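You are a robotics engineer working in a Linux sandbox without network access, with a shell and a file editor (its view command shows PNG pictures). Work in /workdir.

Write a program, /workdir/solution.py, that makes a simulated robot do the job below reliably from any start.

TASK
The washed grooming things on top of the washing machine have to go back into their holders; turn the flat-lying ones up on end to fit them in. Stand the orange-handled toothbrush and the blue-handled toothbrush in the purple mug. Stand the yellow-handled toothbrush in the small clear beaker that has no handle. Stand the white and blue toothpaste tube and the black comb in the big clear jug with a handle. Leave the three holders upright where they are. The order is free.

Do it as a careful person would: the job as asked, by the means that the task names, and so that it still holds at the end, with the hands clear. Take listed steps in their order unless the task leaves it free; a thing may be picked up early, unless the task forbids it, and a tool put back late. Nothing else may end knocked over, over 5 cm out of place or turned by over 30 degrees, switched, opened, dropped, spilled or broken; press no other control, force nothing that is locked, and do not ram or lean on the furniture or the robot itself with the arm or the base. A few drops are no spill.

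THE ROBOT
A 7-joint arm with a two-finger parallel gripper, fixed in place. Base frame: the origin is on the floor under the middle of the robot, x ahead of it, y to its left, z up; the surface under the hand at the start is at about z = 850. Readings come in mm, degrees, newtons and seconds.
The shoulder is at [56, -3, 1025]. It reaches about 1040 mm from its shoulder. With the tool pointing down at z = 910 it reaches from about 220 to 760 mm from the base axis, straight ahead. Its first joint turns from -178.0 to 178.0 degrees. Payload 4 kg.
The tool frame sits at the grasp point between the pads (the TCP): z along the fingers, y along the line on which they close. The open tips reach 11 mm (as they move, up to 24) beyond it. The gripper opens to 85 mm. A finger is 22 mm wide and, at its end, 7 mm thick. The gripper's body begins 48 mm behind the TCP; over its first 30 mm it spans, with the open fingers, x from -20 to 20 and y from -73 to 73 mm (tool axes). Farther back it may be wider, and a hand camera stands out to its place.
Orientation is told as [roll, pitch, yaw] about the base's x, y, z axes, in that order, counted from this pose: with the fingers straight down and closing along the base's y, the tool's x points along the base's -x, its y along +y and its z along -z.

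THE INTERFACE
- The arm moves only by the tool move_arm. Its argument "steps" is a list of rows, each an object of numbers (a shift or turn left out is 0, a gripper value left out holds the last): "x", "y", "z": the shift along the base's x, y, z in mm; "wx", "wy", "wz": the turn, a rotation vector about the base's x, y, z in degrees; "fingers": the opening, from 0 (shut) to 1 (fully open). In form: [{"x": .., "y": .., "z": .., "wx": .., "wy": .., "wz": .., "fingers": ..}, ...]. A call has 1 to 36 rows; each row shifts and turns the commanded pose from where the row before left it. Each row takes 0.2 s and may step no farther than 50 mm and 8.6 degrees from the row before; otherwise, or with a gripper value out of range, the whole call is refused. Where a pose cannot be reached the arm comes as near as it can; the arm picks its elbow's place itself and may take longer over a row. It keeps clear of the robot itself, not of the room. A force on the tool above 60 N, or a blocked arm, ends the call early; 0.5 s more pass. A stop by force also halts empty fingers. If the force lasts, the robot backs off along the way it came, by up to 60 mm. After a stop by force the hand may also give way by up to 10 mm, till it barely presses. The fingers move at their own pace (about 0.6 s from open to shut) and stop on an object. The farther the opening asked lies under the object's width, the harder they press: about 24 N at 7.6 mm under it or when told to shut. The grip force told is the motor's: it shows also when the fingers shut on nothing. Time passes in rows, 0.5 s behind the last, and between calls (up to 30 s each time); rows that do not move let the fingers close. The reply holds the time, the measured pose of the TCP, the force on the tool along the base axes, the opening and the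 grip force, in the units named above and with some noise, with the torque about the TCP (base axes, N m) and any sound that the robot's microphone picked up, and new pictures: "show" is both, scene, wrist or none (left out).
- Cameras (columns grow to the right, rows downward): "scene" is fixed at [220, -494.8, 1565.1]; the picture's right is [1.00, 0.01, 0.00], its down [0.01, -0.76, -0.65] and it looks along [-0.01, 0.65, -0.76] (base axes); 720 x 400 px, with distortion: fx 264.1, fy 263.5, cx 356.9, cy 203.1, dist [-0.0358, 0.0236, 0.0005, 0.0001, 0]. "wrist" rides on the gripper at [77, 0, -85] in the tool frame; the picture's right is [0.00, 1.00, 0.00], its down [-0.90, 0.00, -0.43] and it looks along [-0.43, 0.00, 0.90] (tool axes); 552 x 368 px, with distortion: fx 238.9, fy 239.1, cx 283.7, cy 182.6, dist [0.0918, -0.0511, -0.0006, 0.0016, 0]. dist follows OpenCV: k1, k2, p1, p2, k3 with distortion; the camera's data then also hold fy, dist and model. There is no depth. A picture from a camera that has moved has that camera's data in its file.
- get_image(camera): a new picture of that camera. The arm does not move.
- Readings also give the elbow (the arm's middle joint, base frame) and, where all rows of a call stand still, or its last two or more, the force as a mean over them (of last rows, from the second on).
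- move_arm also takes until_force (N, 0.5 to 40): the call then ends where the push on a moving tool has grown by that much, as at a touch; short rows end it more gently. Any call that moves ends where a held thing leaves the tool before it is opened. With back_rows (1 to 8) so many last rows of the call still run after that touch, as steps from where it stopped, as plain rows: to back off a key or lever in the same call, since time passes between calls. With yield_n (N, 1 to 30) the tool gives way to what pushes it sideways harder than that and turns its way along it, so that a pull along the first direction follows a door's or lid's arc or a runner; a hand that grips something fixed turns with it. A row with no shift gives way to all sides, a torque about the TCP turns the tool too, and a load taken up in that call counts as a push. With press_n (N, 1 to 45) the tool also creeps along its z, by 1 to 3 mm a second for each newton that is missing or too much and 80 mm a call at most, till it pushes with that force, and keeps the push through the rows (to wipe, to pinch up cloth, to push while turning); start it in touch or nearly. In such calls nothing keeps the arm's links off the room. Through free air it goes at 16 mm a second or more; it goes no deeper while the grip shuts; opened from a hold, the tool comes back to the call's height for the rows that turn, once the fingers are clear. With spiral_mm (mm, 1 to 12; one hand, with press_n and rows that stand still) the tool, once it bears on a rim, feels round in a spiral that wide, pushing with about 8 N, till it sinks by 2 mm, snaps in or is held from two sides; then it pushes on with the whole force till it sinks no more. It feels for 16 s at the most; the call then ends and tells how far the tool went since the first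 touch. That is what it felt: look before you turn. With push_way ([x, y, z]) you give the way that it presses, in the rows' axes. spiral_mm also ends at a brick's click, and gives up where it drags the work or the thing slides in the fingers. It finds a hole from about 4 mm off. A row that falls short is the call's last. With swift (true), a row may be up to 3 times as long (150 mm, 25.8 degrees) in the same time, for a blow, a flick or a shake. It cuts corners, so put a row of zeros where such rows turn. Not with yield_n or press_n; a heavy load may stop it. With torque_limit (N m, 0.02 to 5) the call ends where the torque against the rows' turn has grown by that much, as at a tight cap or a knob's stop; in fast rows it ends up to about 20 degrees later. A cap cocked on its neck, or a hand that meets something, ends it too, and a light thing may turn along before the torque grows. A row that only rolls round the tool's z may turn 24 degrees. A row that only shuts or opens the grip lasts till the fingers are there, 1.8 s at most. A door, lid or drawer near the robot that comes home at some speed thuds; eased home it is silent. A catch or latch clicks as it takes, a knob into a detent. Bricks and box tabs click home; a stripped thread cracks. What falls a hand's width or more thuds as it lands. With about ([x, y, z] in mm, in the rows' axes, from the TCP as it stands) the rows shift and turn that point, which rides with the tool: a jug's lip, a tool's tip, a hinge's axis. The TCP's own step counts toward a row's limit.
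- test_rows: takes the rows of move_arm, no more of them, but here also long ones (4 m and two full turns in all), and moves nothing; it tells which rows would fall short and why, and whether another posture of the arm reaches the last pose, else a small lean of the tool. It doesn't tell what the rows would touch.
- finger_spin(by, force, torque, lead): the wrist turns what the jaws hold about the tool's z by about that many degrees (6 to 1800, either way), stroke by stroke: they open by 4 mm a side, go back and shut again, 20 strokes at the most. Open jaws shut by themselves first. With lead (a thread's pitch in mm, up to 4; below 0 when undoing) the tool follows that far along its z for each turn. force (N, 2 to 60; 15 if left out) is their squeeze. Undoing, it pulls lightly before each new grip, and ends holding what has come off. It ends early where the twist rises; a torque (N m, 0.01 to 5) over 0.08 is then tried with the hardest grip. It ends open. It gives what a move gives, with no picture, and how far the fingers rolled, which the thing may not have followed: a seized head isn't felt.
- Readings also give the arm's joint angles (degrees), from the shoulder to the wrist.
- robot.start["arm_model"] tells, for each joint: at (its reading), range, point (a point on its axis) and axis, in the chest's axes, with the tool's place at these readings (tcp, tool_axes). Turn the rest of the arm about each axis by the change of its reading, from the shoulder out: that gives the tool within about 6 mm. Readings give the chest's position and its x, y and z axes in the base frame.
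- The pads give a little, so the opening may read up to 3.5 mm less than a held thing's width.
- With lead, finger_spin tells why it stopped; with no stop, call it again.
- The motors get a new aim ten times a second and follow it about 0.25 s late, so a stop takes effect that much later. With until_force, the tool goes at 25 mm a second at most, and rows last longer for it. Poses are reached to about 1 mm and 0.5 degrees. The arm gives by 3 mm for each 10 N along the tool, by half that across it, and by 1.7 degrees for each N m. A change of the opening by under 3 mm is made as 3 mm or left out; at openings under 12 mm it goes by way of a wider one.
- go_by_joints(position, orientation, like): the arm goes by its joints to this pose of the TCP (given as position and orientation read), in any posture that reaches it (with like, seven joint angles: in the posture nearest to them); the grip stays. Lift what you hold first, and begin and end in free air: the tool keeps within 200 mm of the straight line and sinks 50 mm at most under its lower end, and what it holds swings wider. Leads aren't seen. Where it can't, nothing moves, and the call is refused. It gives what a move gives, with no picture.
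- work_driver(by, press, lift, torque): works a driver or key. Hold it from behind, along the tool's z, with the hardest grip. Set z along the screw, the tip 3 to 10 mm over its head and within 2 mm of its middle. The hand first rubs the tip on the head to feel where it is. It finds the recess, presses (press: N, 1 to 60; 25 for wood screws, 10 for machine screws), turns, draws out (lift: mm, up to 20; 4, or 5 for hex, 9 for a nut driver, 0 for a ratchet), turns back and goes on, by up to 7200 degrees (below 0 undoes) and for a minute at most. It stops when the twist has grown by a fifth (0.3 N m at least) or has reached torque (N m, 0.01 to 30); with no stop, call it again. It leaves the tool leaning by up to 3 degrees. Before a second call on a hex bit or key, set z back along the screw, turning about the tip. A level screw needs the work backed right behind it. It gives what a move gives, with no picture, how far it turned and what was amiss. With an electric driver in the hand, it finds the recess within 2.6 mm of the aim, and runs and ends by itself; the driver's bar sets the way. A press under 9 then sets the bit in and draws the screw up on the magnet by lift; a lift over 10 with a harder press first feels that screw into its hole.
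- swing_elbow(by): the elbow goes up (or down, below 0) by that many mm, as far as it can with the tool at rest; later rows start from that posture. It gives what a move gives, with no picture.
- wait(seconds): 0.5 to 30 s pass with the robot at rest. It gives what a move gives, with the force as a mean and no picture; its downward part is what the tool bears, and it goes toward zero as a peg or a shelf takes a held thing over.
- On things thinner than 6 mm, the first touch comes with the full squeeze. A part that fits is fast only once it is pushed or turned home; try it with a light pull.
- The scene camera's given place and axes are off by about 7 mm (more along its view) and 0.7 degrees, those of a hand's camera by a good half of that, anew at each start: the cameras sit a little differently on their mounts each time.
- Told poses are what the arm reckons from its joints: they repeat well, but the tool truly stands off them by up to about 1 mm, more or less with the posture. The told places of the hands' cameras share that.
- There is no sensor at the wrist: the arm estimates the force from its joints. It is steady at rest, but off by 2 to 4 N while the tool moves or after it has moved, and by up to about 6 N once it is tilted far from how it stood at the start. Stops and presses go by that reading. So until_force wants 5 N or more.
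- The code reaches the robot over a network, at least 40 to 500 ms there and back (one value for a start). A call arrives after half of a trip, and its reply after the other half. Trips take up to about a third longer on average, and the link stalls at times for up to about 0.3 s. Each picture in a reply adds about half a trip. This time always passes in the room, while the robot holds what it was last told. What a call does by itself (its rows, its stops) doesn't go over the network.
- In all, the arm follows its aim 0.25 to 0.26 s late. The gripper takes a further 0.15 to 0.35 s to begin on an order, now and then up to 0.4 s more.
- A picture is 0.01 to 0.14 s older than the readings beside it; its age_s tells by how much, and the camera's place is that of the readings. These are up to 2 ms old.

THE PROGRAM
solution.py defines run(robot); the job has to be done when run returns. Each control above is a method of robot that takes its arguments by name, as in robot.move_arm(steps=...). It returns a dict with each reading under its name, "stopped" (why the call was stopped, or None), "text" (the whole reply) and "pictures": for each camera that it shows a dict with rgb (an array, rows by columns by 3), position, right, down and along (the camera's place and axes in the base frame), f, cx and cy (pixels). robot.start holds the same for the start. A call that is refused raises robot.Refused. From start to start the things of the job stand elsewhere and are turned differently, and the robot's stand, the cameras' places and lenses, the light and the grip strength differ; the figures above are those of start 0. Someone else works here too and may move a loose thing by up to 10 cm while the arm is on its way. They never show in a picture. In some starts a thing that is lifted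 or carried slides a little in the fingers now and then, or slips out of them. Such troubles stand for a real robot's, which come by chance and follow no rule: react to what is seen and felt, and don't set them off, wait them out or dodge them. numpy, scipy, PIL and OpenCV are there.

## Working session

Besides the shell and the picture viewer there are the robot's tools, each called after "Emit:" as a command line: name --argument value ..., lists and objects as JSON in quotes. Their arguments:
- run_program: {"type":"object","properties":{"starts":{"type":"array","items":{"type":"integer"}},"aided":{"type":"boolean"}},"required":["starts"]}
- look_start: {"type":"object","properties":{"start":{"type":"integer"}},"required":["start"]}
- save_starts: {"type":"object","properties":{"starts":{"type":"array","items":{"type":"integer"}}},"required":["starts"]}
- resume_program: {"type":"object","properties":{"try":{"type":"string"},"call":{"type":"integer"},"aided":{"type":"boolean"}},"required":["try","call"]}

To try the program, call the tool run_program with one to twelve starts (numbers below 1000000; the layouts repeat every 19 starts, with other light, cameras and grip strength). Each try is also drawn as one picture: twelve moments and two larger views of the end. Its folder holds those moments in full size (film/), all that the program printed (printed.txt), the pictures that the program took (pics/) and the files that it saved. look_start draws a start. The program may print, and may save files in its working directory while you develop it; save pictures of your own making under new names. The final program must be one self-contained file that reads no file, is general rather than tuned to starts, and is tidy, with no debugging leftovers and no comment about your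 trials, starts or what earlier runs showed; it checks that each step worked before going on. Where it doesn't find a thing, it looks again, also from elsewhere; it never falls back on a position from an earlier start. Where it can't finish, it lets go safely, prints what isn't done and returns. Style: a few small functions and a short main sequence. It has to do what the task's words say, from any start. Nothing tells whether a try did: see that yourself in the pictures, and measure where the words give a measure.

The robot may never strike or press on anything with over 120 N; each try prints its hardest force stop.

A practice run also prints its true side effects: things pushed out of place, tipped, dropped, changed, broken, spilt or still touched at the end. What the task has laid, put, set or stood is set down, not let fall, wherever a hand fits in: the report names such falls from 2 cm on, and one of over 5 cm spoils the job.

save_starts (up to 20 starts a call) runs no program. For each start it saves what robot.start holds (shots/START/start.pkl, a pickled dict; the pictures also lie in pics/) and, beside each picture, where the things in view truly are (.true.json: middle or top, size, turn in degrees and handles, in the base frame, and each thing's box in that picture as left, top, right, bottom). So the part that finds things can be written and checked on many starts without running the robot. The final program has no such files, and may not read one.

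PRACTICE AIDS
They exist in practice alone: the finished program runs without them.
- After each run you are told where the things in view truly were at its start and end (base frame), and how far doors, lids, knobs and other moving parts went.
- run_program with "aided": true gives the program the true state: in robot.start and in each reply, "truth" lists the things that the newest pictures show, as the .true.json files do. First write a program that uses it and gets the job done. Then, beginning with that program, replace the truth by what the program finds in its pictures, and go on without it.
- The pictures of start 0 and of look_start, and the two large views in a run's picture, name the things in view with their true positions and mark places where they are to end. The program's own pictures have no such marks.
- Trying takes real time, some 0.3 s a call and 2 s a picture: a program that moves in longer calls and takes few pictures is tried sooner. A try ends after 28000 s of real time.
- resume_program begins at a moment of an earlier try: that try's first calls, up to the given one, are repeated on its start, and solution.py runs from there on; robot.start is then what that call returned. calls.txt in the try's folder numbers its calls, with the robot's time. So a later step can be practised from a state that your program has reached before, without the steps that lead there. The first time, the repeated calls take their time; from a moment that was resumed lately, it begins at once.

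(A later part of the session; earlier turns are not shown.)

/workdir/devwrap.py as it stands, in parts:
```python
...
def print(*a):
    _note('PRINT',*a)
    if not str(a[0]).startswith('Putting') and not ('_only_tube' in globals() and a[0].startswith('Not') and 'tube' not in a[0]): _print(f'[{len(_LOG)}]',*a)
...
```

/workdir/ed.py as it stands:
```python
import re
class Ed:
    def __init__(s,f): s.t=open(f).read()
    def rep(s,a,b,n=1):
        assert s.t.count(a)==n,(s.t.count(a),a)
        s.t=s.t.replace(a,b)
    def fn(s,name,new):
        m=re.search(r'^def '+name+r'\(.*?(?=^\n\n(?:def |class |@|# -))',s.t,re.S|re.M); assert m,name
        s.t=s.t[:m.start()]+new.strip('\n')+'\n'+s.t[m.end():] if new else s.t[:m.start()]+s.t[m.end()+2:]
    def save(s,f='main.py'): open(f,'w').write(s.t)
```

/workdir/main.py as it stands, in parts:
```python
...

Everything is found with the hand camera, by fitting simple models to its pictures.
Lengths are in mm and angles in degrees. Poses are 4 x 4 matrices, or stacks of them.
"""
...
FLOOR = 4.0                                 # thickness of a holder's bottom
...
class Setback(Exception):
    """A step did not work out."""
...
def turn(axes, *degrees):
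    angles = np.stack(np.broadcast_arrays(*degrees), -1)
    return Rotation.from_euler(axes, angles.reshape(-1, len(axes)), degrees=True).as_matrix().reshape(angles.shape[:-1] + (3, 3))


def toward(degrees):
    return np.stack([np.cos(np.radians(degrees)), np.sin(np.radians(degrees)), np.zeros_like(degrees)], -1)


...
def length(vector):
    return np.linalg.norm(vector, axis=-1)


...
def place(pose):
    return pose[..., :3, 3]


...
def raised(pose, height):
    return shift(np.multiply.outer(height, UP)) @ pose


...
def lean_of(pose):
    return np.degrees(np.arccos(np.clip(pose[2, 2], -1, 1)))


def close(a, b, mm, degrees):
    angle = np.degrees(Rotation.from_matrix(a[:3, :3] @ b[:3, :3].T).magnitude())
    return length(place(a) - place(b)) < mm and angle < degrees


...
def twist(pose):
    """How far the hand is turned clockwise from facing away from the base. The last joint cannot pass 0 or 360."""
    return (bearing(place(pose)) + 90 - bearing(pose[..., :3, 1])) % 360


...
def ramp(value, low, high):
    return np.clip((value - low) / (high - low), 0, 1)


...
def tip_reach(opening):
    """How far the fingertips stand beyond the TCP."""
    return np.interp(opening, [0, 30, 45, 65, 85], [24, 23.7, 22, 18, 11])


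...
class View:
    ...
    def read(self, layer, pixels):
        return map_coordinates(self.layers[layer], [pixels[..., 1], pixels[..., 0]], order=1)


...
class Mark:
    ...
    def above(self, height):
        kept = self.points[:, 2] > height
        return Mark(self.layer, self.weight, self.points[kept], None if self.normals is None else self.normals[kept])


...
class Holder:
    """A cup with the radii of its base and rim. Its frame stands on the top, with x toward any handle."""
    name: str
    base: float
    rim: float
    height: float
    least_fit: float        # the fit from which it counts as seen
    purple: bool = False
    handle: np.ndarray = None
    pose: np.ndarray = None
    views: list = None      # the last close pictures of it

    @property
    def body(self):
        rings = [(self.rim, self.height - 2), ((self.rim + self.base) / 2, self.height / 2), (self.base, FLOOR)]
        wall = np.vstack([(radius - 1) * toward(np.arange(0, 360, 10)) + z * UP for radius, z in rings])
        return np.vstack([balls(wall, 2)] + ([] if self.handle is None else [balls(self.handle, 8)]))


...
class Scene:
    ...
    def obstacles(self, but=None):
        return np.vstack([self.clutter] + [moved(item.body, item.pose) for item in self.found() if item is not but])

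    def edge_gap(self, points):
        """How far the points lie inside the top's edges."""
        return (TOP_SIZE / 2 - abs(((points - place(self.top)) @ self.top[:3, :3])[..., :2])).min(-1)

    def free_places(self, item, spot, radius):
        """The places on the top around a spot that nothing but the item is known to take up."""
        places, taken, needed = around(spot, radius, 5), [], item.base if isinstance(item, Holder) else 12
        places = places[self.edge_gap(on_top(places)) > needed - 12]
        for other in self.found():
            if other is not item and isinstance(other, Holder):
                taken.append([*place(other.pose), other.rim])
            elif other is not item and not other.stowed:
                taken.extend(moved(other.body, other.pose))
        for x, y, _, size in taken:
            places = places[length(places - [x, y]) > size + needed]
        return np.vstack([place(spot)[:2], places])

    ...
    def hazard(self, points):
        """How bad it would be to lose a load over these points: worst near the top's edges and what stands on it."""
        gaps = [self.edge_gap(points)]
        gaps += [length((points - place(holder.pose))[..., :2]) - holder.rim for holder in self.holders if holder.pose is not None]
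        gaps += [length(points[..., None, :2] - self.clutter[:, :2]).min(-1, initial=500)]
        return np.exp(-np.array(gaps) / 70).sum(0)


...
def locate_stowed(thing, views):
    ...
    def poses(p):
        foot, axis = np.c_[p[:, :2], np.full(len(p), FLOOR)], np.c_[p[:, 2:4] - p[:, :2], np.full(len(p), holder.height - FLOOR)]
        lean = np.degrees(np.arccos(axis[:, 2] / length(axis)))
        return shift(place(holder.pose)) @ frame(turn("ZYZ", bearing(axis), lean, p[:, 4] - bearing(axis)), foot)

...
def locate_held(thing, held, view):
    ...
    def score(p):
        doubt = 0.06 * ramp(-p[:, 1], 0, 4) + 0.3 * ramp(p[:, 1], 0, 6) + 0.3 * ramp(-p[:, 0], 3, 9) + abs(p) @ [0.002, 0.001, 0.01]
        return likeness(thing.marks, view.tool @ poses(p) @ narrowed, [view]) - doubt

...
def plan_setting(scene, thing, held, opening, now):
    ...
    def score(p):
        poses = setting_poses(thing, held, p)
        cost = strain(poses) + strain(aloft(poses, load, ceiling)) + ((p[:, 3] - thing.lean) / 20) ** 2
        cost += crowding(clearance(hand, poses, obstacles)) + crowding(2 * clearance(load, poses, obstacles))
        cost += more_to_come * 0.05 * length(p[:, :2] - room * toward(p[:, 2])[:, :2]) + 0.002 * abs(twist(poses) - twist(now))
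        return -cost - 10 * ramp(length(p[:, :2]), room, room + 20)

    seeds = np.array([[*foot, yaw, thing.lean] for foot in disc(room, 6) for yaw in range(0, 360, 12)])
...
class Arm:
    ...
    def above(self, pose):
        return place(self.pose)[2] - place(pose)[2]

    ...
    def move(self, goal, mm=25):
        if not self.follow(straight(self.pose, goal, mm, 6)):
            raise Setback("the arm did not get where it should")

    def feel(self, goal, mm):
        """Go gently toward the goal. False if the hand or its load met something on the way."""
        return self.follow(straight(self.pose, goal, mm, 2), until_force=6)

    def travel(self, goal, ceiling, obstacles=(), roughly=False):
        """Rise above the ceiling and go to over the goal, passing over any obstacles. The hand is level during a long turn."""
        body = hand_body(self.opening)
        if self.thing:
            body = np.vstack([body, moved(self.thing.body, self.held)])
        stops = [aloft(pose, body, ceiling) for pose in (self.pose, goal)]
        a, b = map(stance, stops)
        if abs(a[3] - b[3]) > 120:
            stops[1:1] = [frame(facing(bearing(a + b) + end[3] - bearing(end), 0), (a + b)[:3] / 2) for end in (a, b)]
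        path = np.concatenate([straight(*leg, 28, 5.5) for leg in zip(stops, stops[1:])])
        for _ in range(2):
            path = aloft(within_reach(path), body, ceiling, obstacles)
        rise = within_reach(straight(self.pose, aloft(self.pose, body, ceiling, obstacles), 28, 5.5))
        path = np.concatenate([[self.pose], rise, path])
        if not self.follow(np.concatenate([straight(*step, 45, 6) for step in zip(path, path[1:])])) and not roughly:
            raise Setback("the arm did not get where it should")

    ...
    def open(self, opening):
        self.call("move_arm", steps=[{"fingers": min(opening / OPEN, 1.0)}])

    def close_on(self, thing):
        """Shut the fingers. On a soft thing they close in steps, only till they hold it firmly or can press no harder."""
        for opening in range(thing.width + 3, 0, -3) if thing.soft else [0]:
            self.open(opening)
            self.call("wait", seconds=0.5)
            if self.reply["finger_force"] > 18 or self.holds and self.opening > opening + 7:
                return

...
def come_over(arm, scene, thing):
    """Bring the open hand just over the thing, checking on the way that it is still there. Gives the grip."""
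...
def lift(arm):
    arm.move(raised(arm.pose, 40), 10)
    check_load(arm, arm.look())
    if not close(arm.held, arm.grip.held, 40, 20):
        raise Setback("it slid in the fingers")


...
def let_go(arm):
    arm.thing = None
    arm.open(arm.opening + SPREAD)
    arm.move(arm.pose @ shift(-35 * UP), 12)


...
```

```bash
cd /workdir && sed -i 's/> needed - 12\]/> needed \/ 2]/' main.py && python3 -m pyflakes main.py 2>&1 | head; python3 - <<'EOF'
import ast,re
src=open('main.py').read(); t=ast.parse(src)
names=[n.name for n in ast.walk(t) if isinstance(n,(ast.FunctionDef,ast.ClassDef))]+[x.id for n in t.body if isinstance(n,ast.Assign) for tg in n.targets for x in ast.walk(tg) if isinstance(x,ast.Name)]
print('unused:',[n for n in names if len(re.findall(r'\b'+n+r'\b',src))<2 and not n.startswith('__')])
print('longest fns:',sorted([(n.end_lineno-n.lineno+1,n.name) for n in ast.walk(t) if isinstance(n,ast.FunctionDef)])[-8:])
print('lines>125:',[(i+1,len(l)) for i,l in enumerate(src.split('\n')) if len(l)>125])
EOF
sed -n '/^# ---.* looking/,$p' main.py
```

```text
python3.13: No module named pyflakes
unused: ['run']
longest fns: [(17, 'locate_held'), (17, 'locate_loose'), (17, 'locate_stowed'), (17, 'plan_setting'), (18, 'calibrate'), (19, 'pick'), (21, 'holder_likeness'), (21, 'tube')]
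lines>125: [(36, 129), (407, 131), (541, 129), (567, 132), (730, 127), (840, 127)]
# ---------------------------------------------------------------- looking

def sweep(arm, scene, stations=((30, 420, 0), (2, 430, 0), (-26, 440, 0), (-20, 540, -12), (5, 540, -12), (28, 540, -12))):
    """Pictures from high above the top, at stations given by bearing from its middle, distance from the base and tilt.

    The places and the hand's yaw change from one survey to the next.
    """
    aside, angle = [(0, 20), (-7, 45), (7, 70)][scene.surveys % 3]
    azimuths, radii, tilts = (np.array(stations) + [bearing(place(scene.top)) + aside, 0, 0]).T
    poses = frame(facing(azimuths - angle, tilts), radii[:, None] * toward(azimuths) + (TOP + 340) * UP)
    return arm.look_from(poses, scene.ceiling())


def middle_of(item, pose):
    """The pose, shifted to the place on the top under the part by which the item is found."""
    return pose if isinstance(item, Holder) else shift(on_top(placed(pose, [item.middle * UP]))[0])


def find_top(arm, scene):
    """Calibrate the hand camera and find the top, looking again from over its likeliest place until it shows well."""
    views = []
    for _ in range(3):
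        views += sweep(arm, scene, [(-25, 480, -10), (0, 480, -10), (25, 480, -10)])
        arm.mount = calibrate(views)
        for view in views:
            view.set_mount(arm.mount)
        scene.top, fit = locate_top(views)
        if fit > 1.3:
            return


def inspect(arm, scene, item, spot):
    """Take two close pictures of a spot from different sides. Gives the item's pose there, its fit and the pictures."""
    views = arm.look_from([viewpoint(spot, angle, arm.pose) for angle in (25, 90)], scene.ceiling())
    places = scene.free_places(item, spot, 30)
    pose, fit = locate(item, views, places)
    if isinstance(item, Thing) and fit < PLAIN:
        pose, fit = max((pose, fit), locate_propped(item, views, places), key=lambda found: found[1])
    return pose, fit, views


def search(arm, scene, item, views):
    """Try the likeliest places in the views, with a close look unless a thing shows plainly, and keep the best find."""
    item.pose, best, places = None, item.least_fit, scene.free_places(item, scene.top, length(TOP_SIZE) / 2)
    for _ in range(4):
        pose, fit = locate(item, views, places)
        if item.pose is not None and fit < item.least_fit:
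            break
        spot, seen_in = middle_of(item, pose), views
        if isinstance(item, Holder) or fit < PLAIN:
            pose, fit, seen_in = inspect(arm, scene, item, spot)
        if fit > best:
            item.pose, item.views, best = pose, seen_in, fit
        if best > item.least_fit + 0.1:
            break
        places = places[length(places - place(spot)[:2]) > 50]
    return item.pose is not None


def find_holder(arm, scene, holder, views):
    if search(arm, scene, holder, views) and holder.handle is not None:
        holder.pose = locate_handle(holder, views + holder.views)


def seen_in_holder(thing):
    """Whether the last close pictures of its holder show the thing standing in it."""
    pose, fit = (None, 0) if thing.holder.pose is None else locate_stowed(thing, thing.holder.views)
    thing.pose = pose if fit > thing.faint_fit else None
    return thing.pose is not None


def find_thing(arm, scene, thing, views):
    """Find a thing in its holder or on the top. One that has been seen in its holder may now be behind its neighbour."""
    neighbour_shows = any(other.stowed and other.pose is not None for other in scene.neighbours(thing))
    if not (thing.stowed and (seen_in_holder(thing) or neighbour_shows)):
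        thing.stowed = not search(arm, scene, thing, views) and seen_in_holder(thing)


def survey(arm, scene):
    """Find the holders, and each thing in its holder or on the top."""
    views = sweep(arm, scene)
    scene.surveys += 1
    for item in scene.found():
        item.pose = None
    for holder in scene.holders:
        find_holder(arm, scene, holder, views)
    for thing in sorted(scene.things, key=lambda thing: -thing.least_fit):
        find_thing(arm, scene, thing, views)
    scene.clutter = locate_clutter(scene, views)


def still_there(holder, view):
    return holder_likeness(holder, on_top(around(holder.pose, 4, 2)), [view]).max() > holder.least_fit


def revisit(arm, scene, holder):
    """Look closely at a holder, searching for it if it has been moved, and at what has been put in it."""
    pose, fit, holder.views = inspect(arm, scene, holder, holder.pose)
    if fit > holder.least_fit and length(place(pose) - place(holder.pose)) < 12:
        holder.pose = frame(holder.pose[:3, :3], place(pose))
    else:
        find_holder(arm, scene, holder, sweep(arm, scene))
    if holder.pose is None:
        raise Setback(f"the {holder.name} is not to be seen")
    for thing in scene.things:
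        if thing.holder is holder and thing.stowed:
            seen_in_holder(thing)


def follow_up(scene, thing, view):
    """Find a loose thing again near its last place."""
    places = scene.free_places(thing, middle_of(thing, thing.pose), 120)
    pose, fit = locate_loose(thing, [view], places, [lean_of(thing.pose)], trust=0.15)
    if fit < 0.7 * thing.least_fit:
        raise Setback("it is no longer where it was")
    thing.pose = pose


def check_load(arm, view):
    """See how the thing sits in the hand now."""
    held, fit = locate_held(arm.thing, arm.grip.held, view)
    if fit < arm.thing.faint_fit:
        raise Setback("it sits badly in the fingers")
    arm.held = held


# ---------------------------------------------------------------- the job

def come_over(arm, scene, thing):
    """Bring the open hand just over the thing, checking on the way that it is still there. Gives the grip."""
    grip = plan_grip(scene, thing, arm.pose)
    for _ in range(4):
        arm.travel(grip.hand, scene.ceiling())
        arm.open(grip.opening)
        for height in [50] if stance(grip.hand)[4] < -30 else [130, 50]:
            arm.move(raised(grip.hand, height))
            follow_up(scene, thing, arm.look())
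            before, grip = grip, plan_grip(scene, thing, grip.hand)
            if not close(before.hand, grip.hand, 12, 12) or before.opening != grip.opening:
                break
        else:
            return grip
    raise Setback("it does not stay in one place")


def pick(arm, scene, thing):
    """Close the fingers on the thing. For a lying one, the fingertips first feel for the top."""
    grip = come_over(arm, scene, thing)
    lies = lean_of(thing.pose) > 85
    thing.grasps += (place(grip.hand),)
    arm.move(raised(grip.hand, 45))
    if not arm.feel(raised(grip.hand, 14 if lies else 0), 4):
        raise Setback("the fingers met something")
    if lies:
        overhangs = arm.feel(raised(grip.hand, -10), 2)
        if arm.above(grip.hand) > 6:
            raise Setback("the fingers met something")
        height = arm.above(grip.hand) + 0.8 + tip_reach(thing.width) - tip_reach(arm.opening)
        arm.move(raised(grip.hand, 0 if overhangs else min(height, 1)))
    arm.close_on(thing)
    if not arm.holds or not 3 < arm.opening < thing.width + 6:
        let_go(arm)
        raise Setback("the fingers missed it")
    arm.thing, arm.grip, arm.held, thing.pose = thing, grip, grip.held, None


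def lift(arm):
    arm.move(raised(arm.pose, 40), 10)
    check_load(arm, arm.look())
    if not close(arm.held, arm.grip.held, 40, 20):
        raise Setback("it slid in the fingers")


def carry(arm, scene, goal):
    """Take the load to over the goal, no higher than need be, so that little harm is done if it slips."""
    arm.travel(goal, scene.low_ceiling(arm.thing), scene.obstacles())


def set_aside(arm, scene, thing):
    """Draw the held thing out by its foot from whatever it touches, and set it down in a free place."""
    pose = plan_aside(scene, thing, arm.grip)
    goal, back = pose @ np.linalg.inv(arm.held), -30 * toward(bearing((arm.pose @ arm.held)[:3, 2]))
    arm.feel(shift(back * (lean_of(arm.pose @ arm.held) < 85) + 15 * UP) @ arm.pose, 5)
    carry(arm, scene, goal)
    arm.feel(raised(goal, -4), 4)
    if arm.above(goal) > 12:
        raise Setback("it met something on its way down")
    thing.pose, thing.grasps = pose, ()
    let_go(arm)


def let_go(arm):
    arm.thing = None
    arm.open(arm.opening + SPREAD)
    arm.move(arm.pose @ shift(-35 * UP), 12)


def line_up(arm, scene, thing):
    """Bring the load to beside its holder and check that neither has shifted. Gives the hand pose to set it in."""
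    def goal():
        return plan_setting(scene, thing, arm.held, arm.opening + SPREAD, arm.pose)

    carry(arm, scene, plan_halt(scene, thing, arm.held, arm.pose, goal()))
    view = arm.look()
    if not still_there(thing.holder, view):
        revisit(arm, scene, thing.holder)
        view = arm.look()
    check_load(arm, view)
    return goal()


def stand(arm, scene, thing):
    """Lower the held thing on to its holder's floor and let it go there."""
    for _ in range(3):
        goal = line_up(arm, scene, thing)
        carry(arm, scene, goal)
        if arm.feel(raised(goal, thing.holder.height + 8), 5):
            arm.feel(goal, 5)
        if arm.above(goal) < 30:
            thing.pose = arm.pose @ arm.held
            let_go(arm)
            return
        revisit(arm, scene, thing.holder)
        check_load(arm, arm.look())
    raise Setback("it does not go in")


def make_ready(arm, scene):
    """Set anything held back down where it was taken, and bring the open hand clear."""
    if arm.thing:
        if not close(arm.pose, arm.grip.hand, 50, 5):
            carry(arm, scene, arm.grip.hand)
        arm.feel(arm.grip.hand, 4)
        let_go(arm)
    arm.travel(arm.pose, scene.ceiling() + 60, roughly=True)
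    arm.open(OPEN)
    arm.straighten(float(bearing(place(scene.top))))


def take_up(arm, scene, thing):
    """Get the thing into the hand with a grip that will do for its holder, setting it down in between if need be."""
    for _ in range(4):
        pick(arm, scene, thing)
        if not arm.grip.makeshift:
            return lift(arm)
        set_aside(arm, scene, thing)
    raise Setback("no good grip can be had on it")


def put_away(arm, scene, thing):
    take_up(arm, scene, thing)
    stand(arm, scene, thing)
    make_ready(arm, scene)
    revisit(arm, scene, thing.holder)
    thing.stowed = seen_in_holder(thing)
    if not thing.stowed:
        raise Setback(f"it is not to be seen in the {thing.holder.name}")


def work(arm, scene):
    """See how things stand and put away what is left. True if there was nothing more to try."""
    make_ready(arm, scene)
    if not scene.found():
        find_top(arm, scene)
    survey(arm, scene)
    left = [thing for thing in scene.things if not thing.stowed and thing.tries < 8]
    for thing in sorted(left, key=lambda thing: thing.tries // 3):
        thing.tries += 1
        if thing.pose is not None and thing.holder.pose is not None and not thing.stowed:
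            print(f"Putting the {thing.name} in the {thing.holder.name}.")
            put_away(arm, scene, thing)
    return not left


def run(robot):
    arm = Arm(robot)
    scene = Scene(arm.pose)
    for _ in range(20):
        try:
            if work(arm, scene):
                break
        except Setback as setback:
            print(f"Setback: {setback}.")
    with suppress(Setback):
        make_ready(arm, scene)
    for thing in scene.things:
        if not thing.stowed:
            print(f"Not done: the {thing.name} is not standing in the {thing.holder.name}.")
```

```bash
cd /workdir && cp main.py main_v10.py && cat > p12.py <<'EOF'
from ed import Ed
e=Ed('main_v10.py')
e.rep('''Everything is found with the hand camera, by fitting simple models to its pictures.
''','''Everything is found with the hand camera, by fitting simple models to its pictures. Each thing is taken near its
upper end, turned up on end, lowered to its holder's floor and let go there, and a close look checks the result.
After any setback the hand is cleared and the top is surveyed anew.

''')
e.rep('''    return Rotation.from_euler(axes, angles.reshape(-1, len(axes)), degrees=True).as_matrix().reshape(angles.shape[:-1] + (3, 3))
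''','''    rotations = Rotation.from_euler(axes, angles.reshape(-1, len(axes)), degrees=True)
    return rotations.as_matrix().reshape(angles.shape[:-1] + (3, 3))
''')
e.rep('''        gaps = [self.edge_gap(points)]
        gaps += [length((points - place(holder.pose))[..., :2]) - holder.rim for holder in self.holders if holder.pose is not None]
        gaps += [length(points[..., None, :2] - self.clutter[:, :2]).min(-1, initial=500)]
''','''        gaps = [self.edge_gap(points), length(points[..., None, :2] - self.clutter[:, :2]).min(-1, initial=500)]
        gaps += [length((points - place(holder.pose))[..., :2]) - holder.rim
                 for holder in self.holders if holder.pose is not None]
''')
e.rep('''        foot, axis = np.c_[p[:, :2], np.full(len(p), FLOOR)], np.c_[p[:, 2:4] - p[:, :2], np.full(len(p), holder.height - FLOOR)]
''','''        foot = np.c_[p[:, :2], np.full(len(p), FLOOR)]
        axis = np.c_[p[:, 2:4], np.full(len(p), holder.height)] - foot
''')
e.rep('''        doubt = 0.06 * ramp(-p[:, 1], 0, 4) + 0.3 * ramp(p[:, 1], 0, 6) + 0.3 * ramp(-p[:, 0], 3, 9) + abs(p) @ [0.002, 0.001, 0.01]
''','''        slide, swing = p[:, 0], p[:, 1]
        doubt = 0.06 * ramp(-swing, 0, 4) + 0.3 * (ramp(swing, 0, 6) + ramp(-slide, 3, 9)) + abs(p) @ [0.002, 0.001, 0.01]
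''')
e.rep('''        cost += more_to_come * 0.05 * length(p[:, :2] - room * toward(p[:, 2])[:, :2]) + 0.002 * abs(twist(poses) - twist(now))
''','''        cost += more_to_come * 0.05 * length(p[:, :2] - room * toward(p[:, 2])[:, :2])
        cost += 0.002 * abs(twist(poses) - twist(now))
''')
e.rep('''"""Rise above the ceiling and go to over the goal, passing over any obstacles. The hand is level during a long turn."""''',
      '''"""Rise above the ceiling and go to over the goal, above any obstacles. The hand points down in a long turn."""''')
e.fn('pick','''
def touch_down(arm, thing, grip):
    """Feel for the top beside a lying thing, then rise just enough for the fingertips to close."""
    overhangs = arm.feel(raised(grip.hand, -10), 2)
    if arm.above(grip.hand) > 6:
        raise Setback("the fingers met something")
    height = arm.above(grip.hand) + 0.8 + tip_reach(thing.width) - tip_reach(arm.opening)
    arm.move(raised(grip.hand, 0 if overhangs else min(height, 1)))


def pick(arm, scene, thing):
    """Come down gently around the thing and close the fingers on it."""
    grip = come_over(arm, scene, thing)
    lies = lean_of(thing.pose) > 85
    thing.grasps += (place(grip.hand),)
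    arm.move(raised(grip.hand, 45))
    if not arm.feel(raised(grip.hand, 14 if lies else 0), 4):
        raise Setback("the fingers met something")
    if lies:
        touch_down(arm, thing, grip)
    arm.close_on(thing)
    if not arm.holds or not 3 < arm.opening < thing.width + 6:
        let_go(arm)
        raise Setback("the fingers missed it")
    arm.thing, arm.grip, arm.held, thing.pose = thing, grip, grip.held, None
''')
e.rep('''        if not arm.grip.makeshift:
            return lift(arm)
''','''        if not arm.grip.makeshift:
            lift(arm)
            return
''')
e.rep('''    views: list = None
    stowed''','''    views: list = None      # the pictures in which it was found
    stowed''')
e.save()
EOF
python3 p12.py && awk 'length>125{print FILENAME": "FNR}' main.py; python3 t23.py comb | tail -1; cp main.py solution.py; python3 -c "import solution"; grep -n -i "start\|trial\|debug\|truth\|open(\|pickle" solution.py; md5sum solution.py
```

```text
58 mean err 2.38 p90 4.3 min fit 0.304 median fit 0.50
788:def straight(start, end, mm, degrees):
790:    a, b = stance(start), stance(end)
798:        self.robot, self.reply, self.mount = robot, robot.start, np.zeros(4)
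868:    def open(self, opening):
874:            self.open(opening)
1024:        arm.open(grip.opening)
1089:    arm.open(arm.opening + SPREAD)
1131:    arm.open(OPEN)
ea687a795323409bbcff7d40835d0933  solution.py
```

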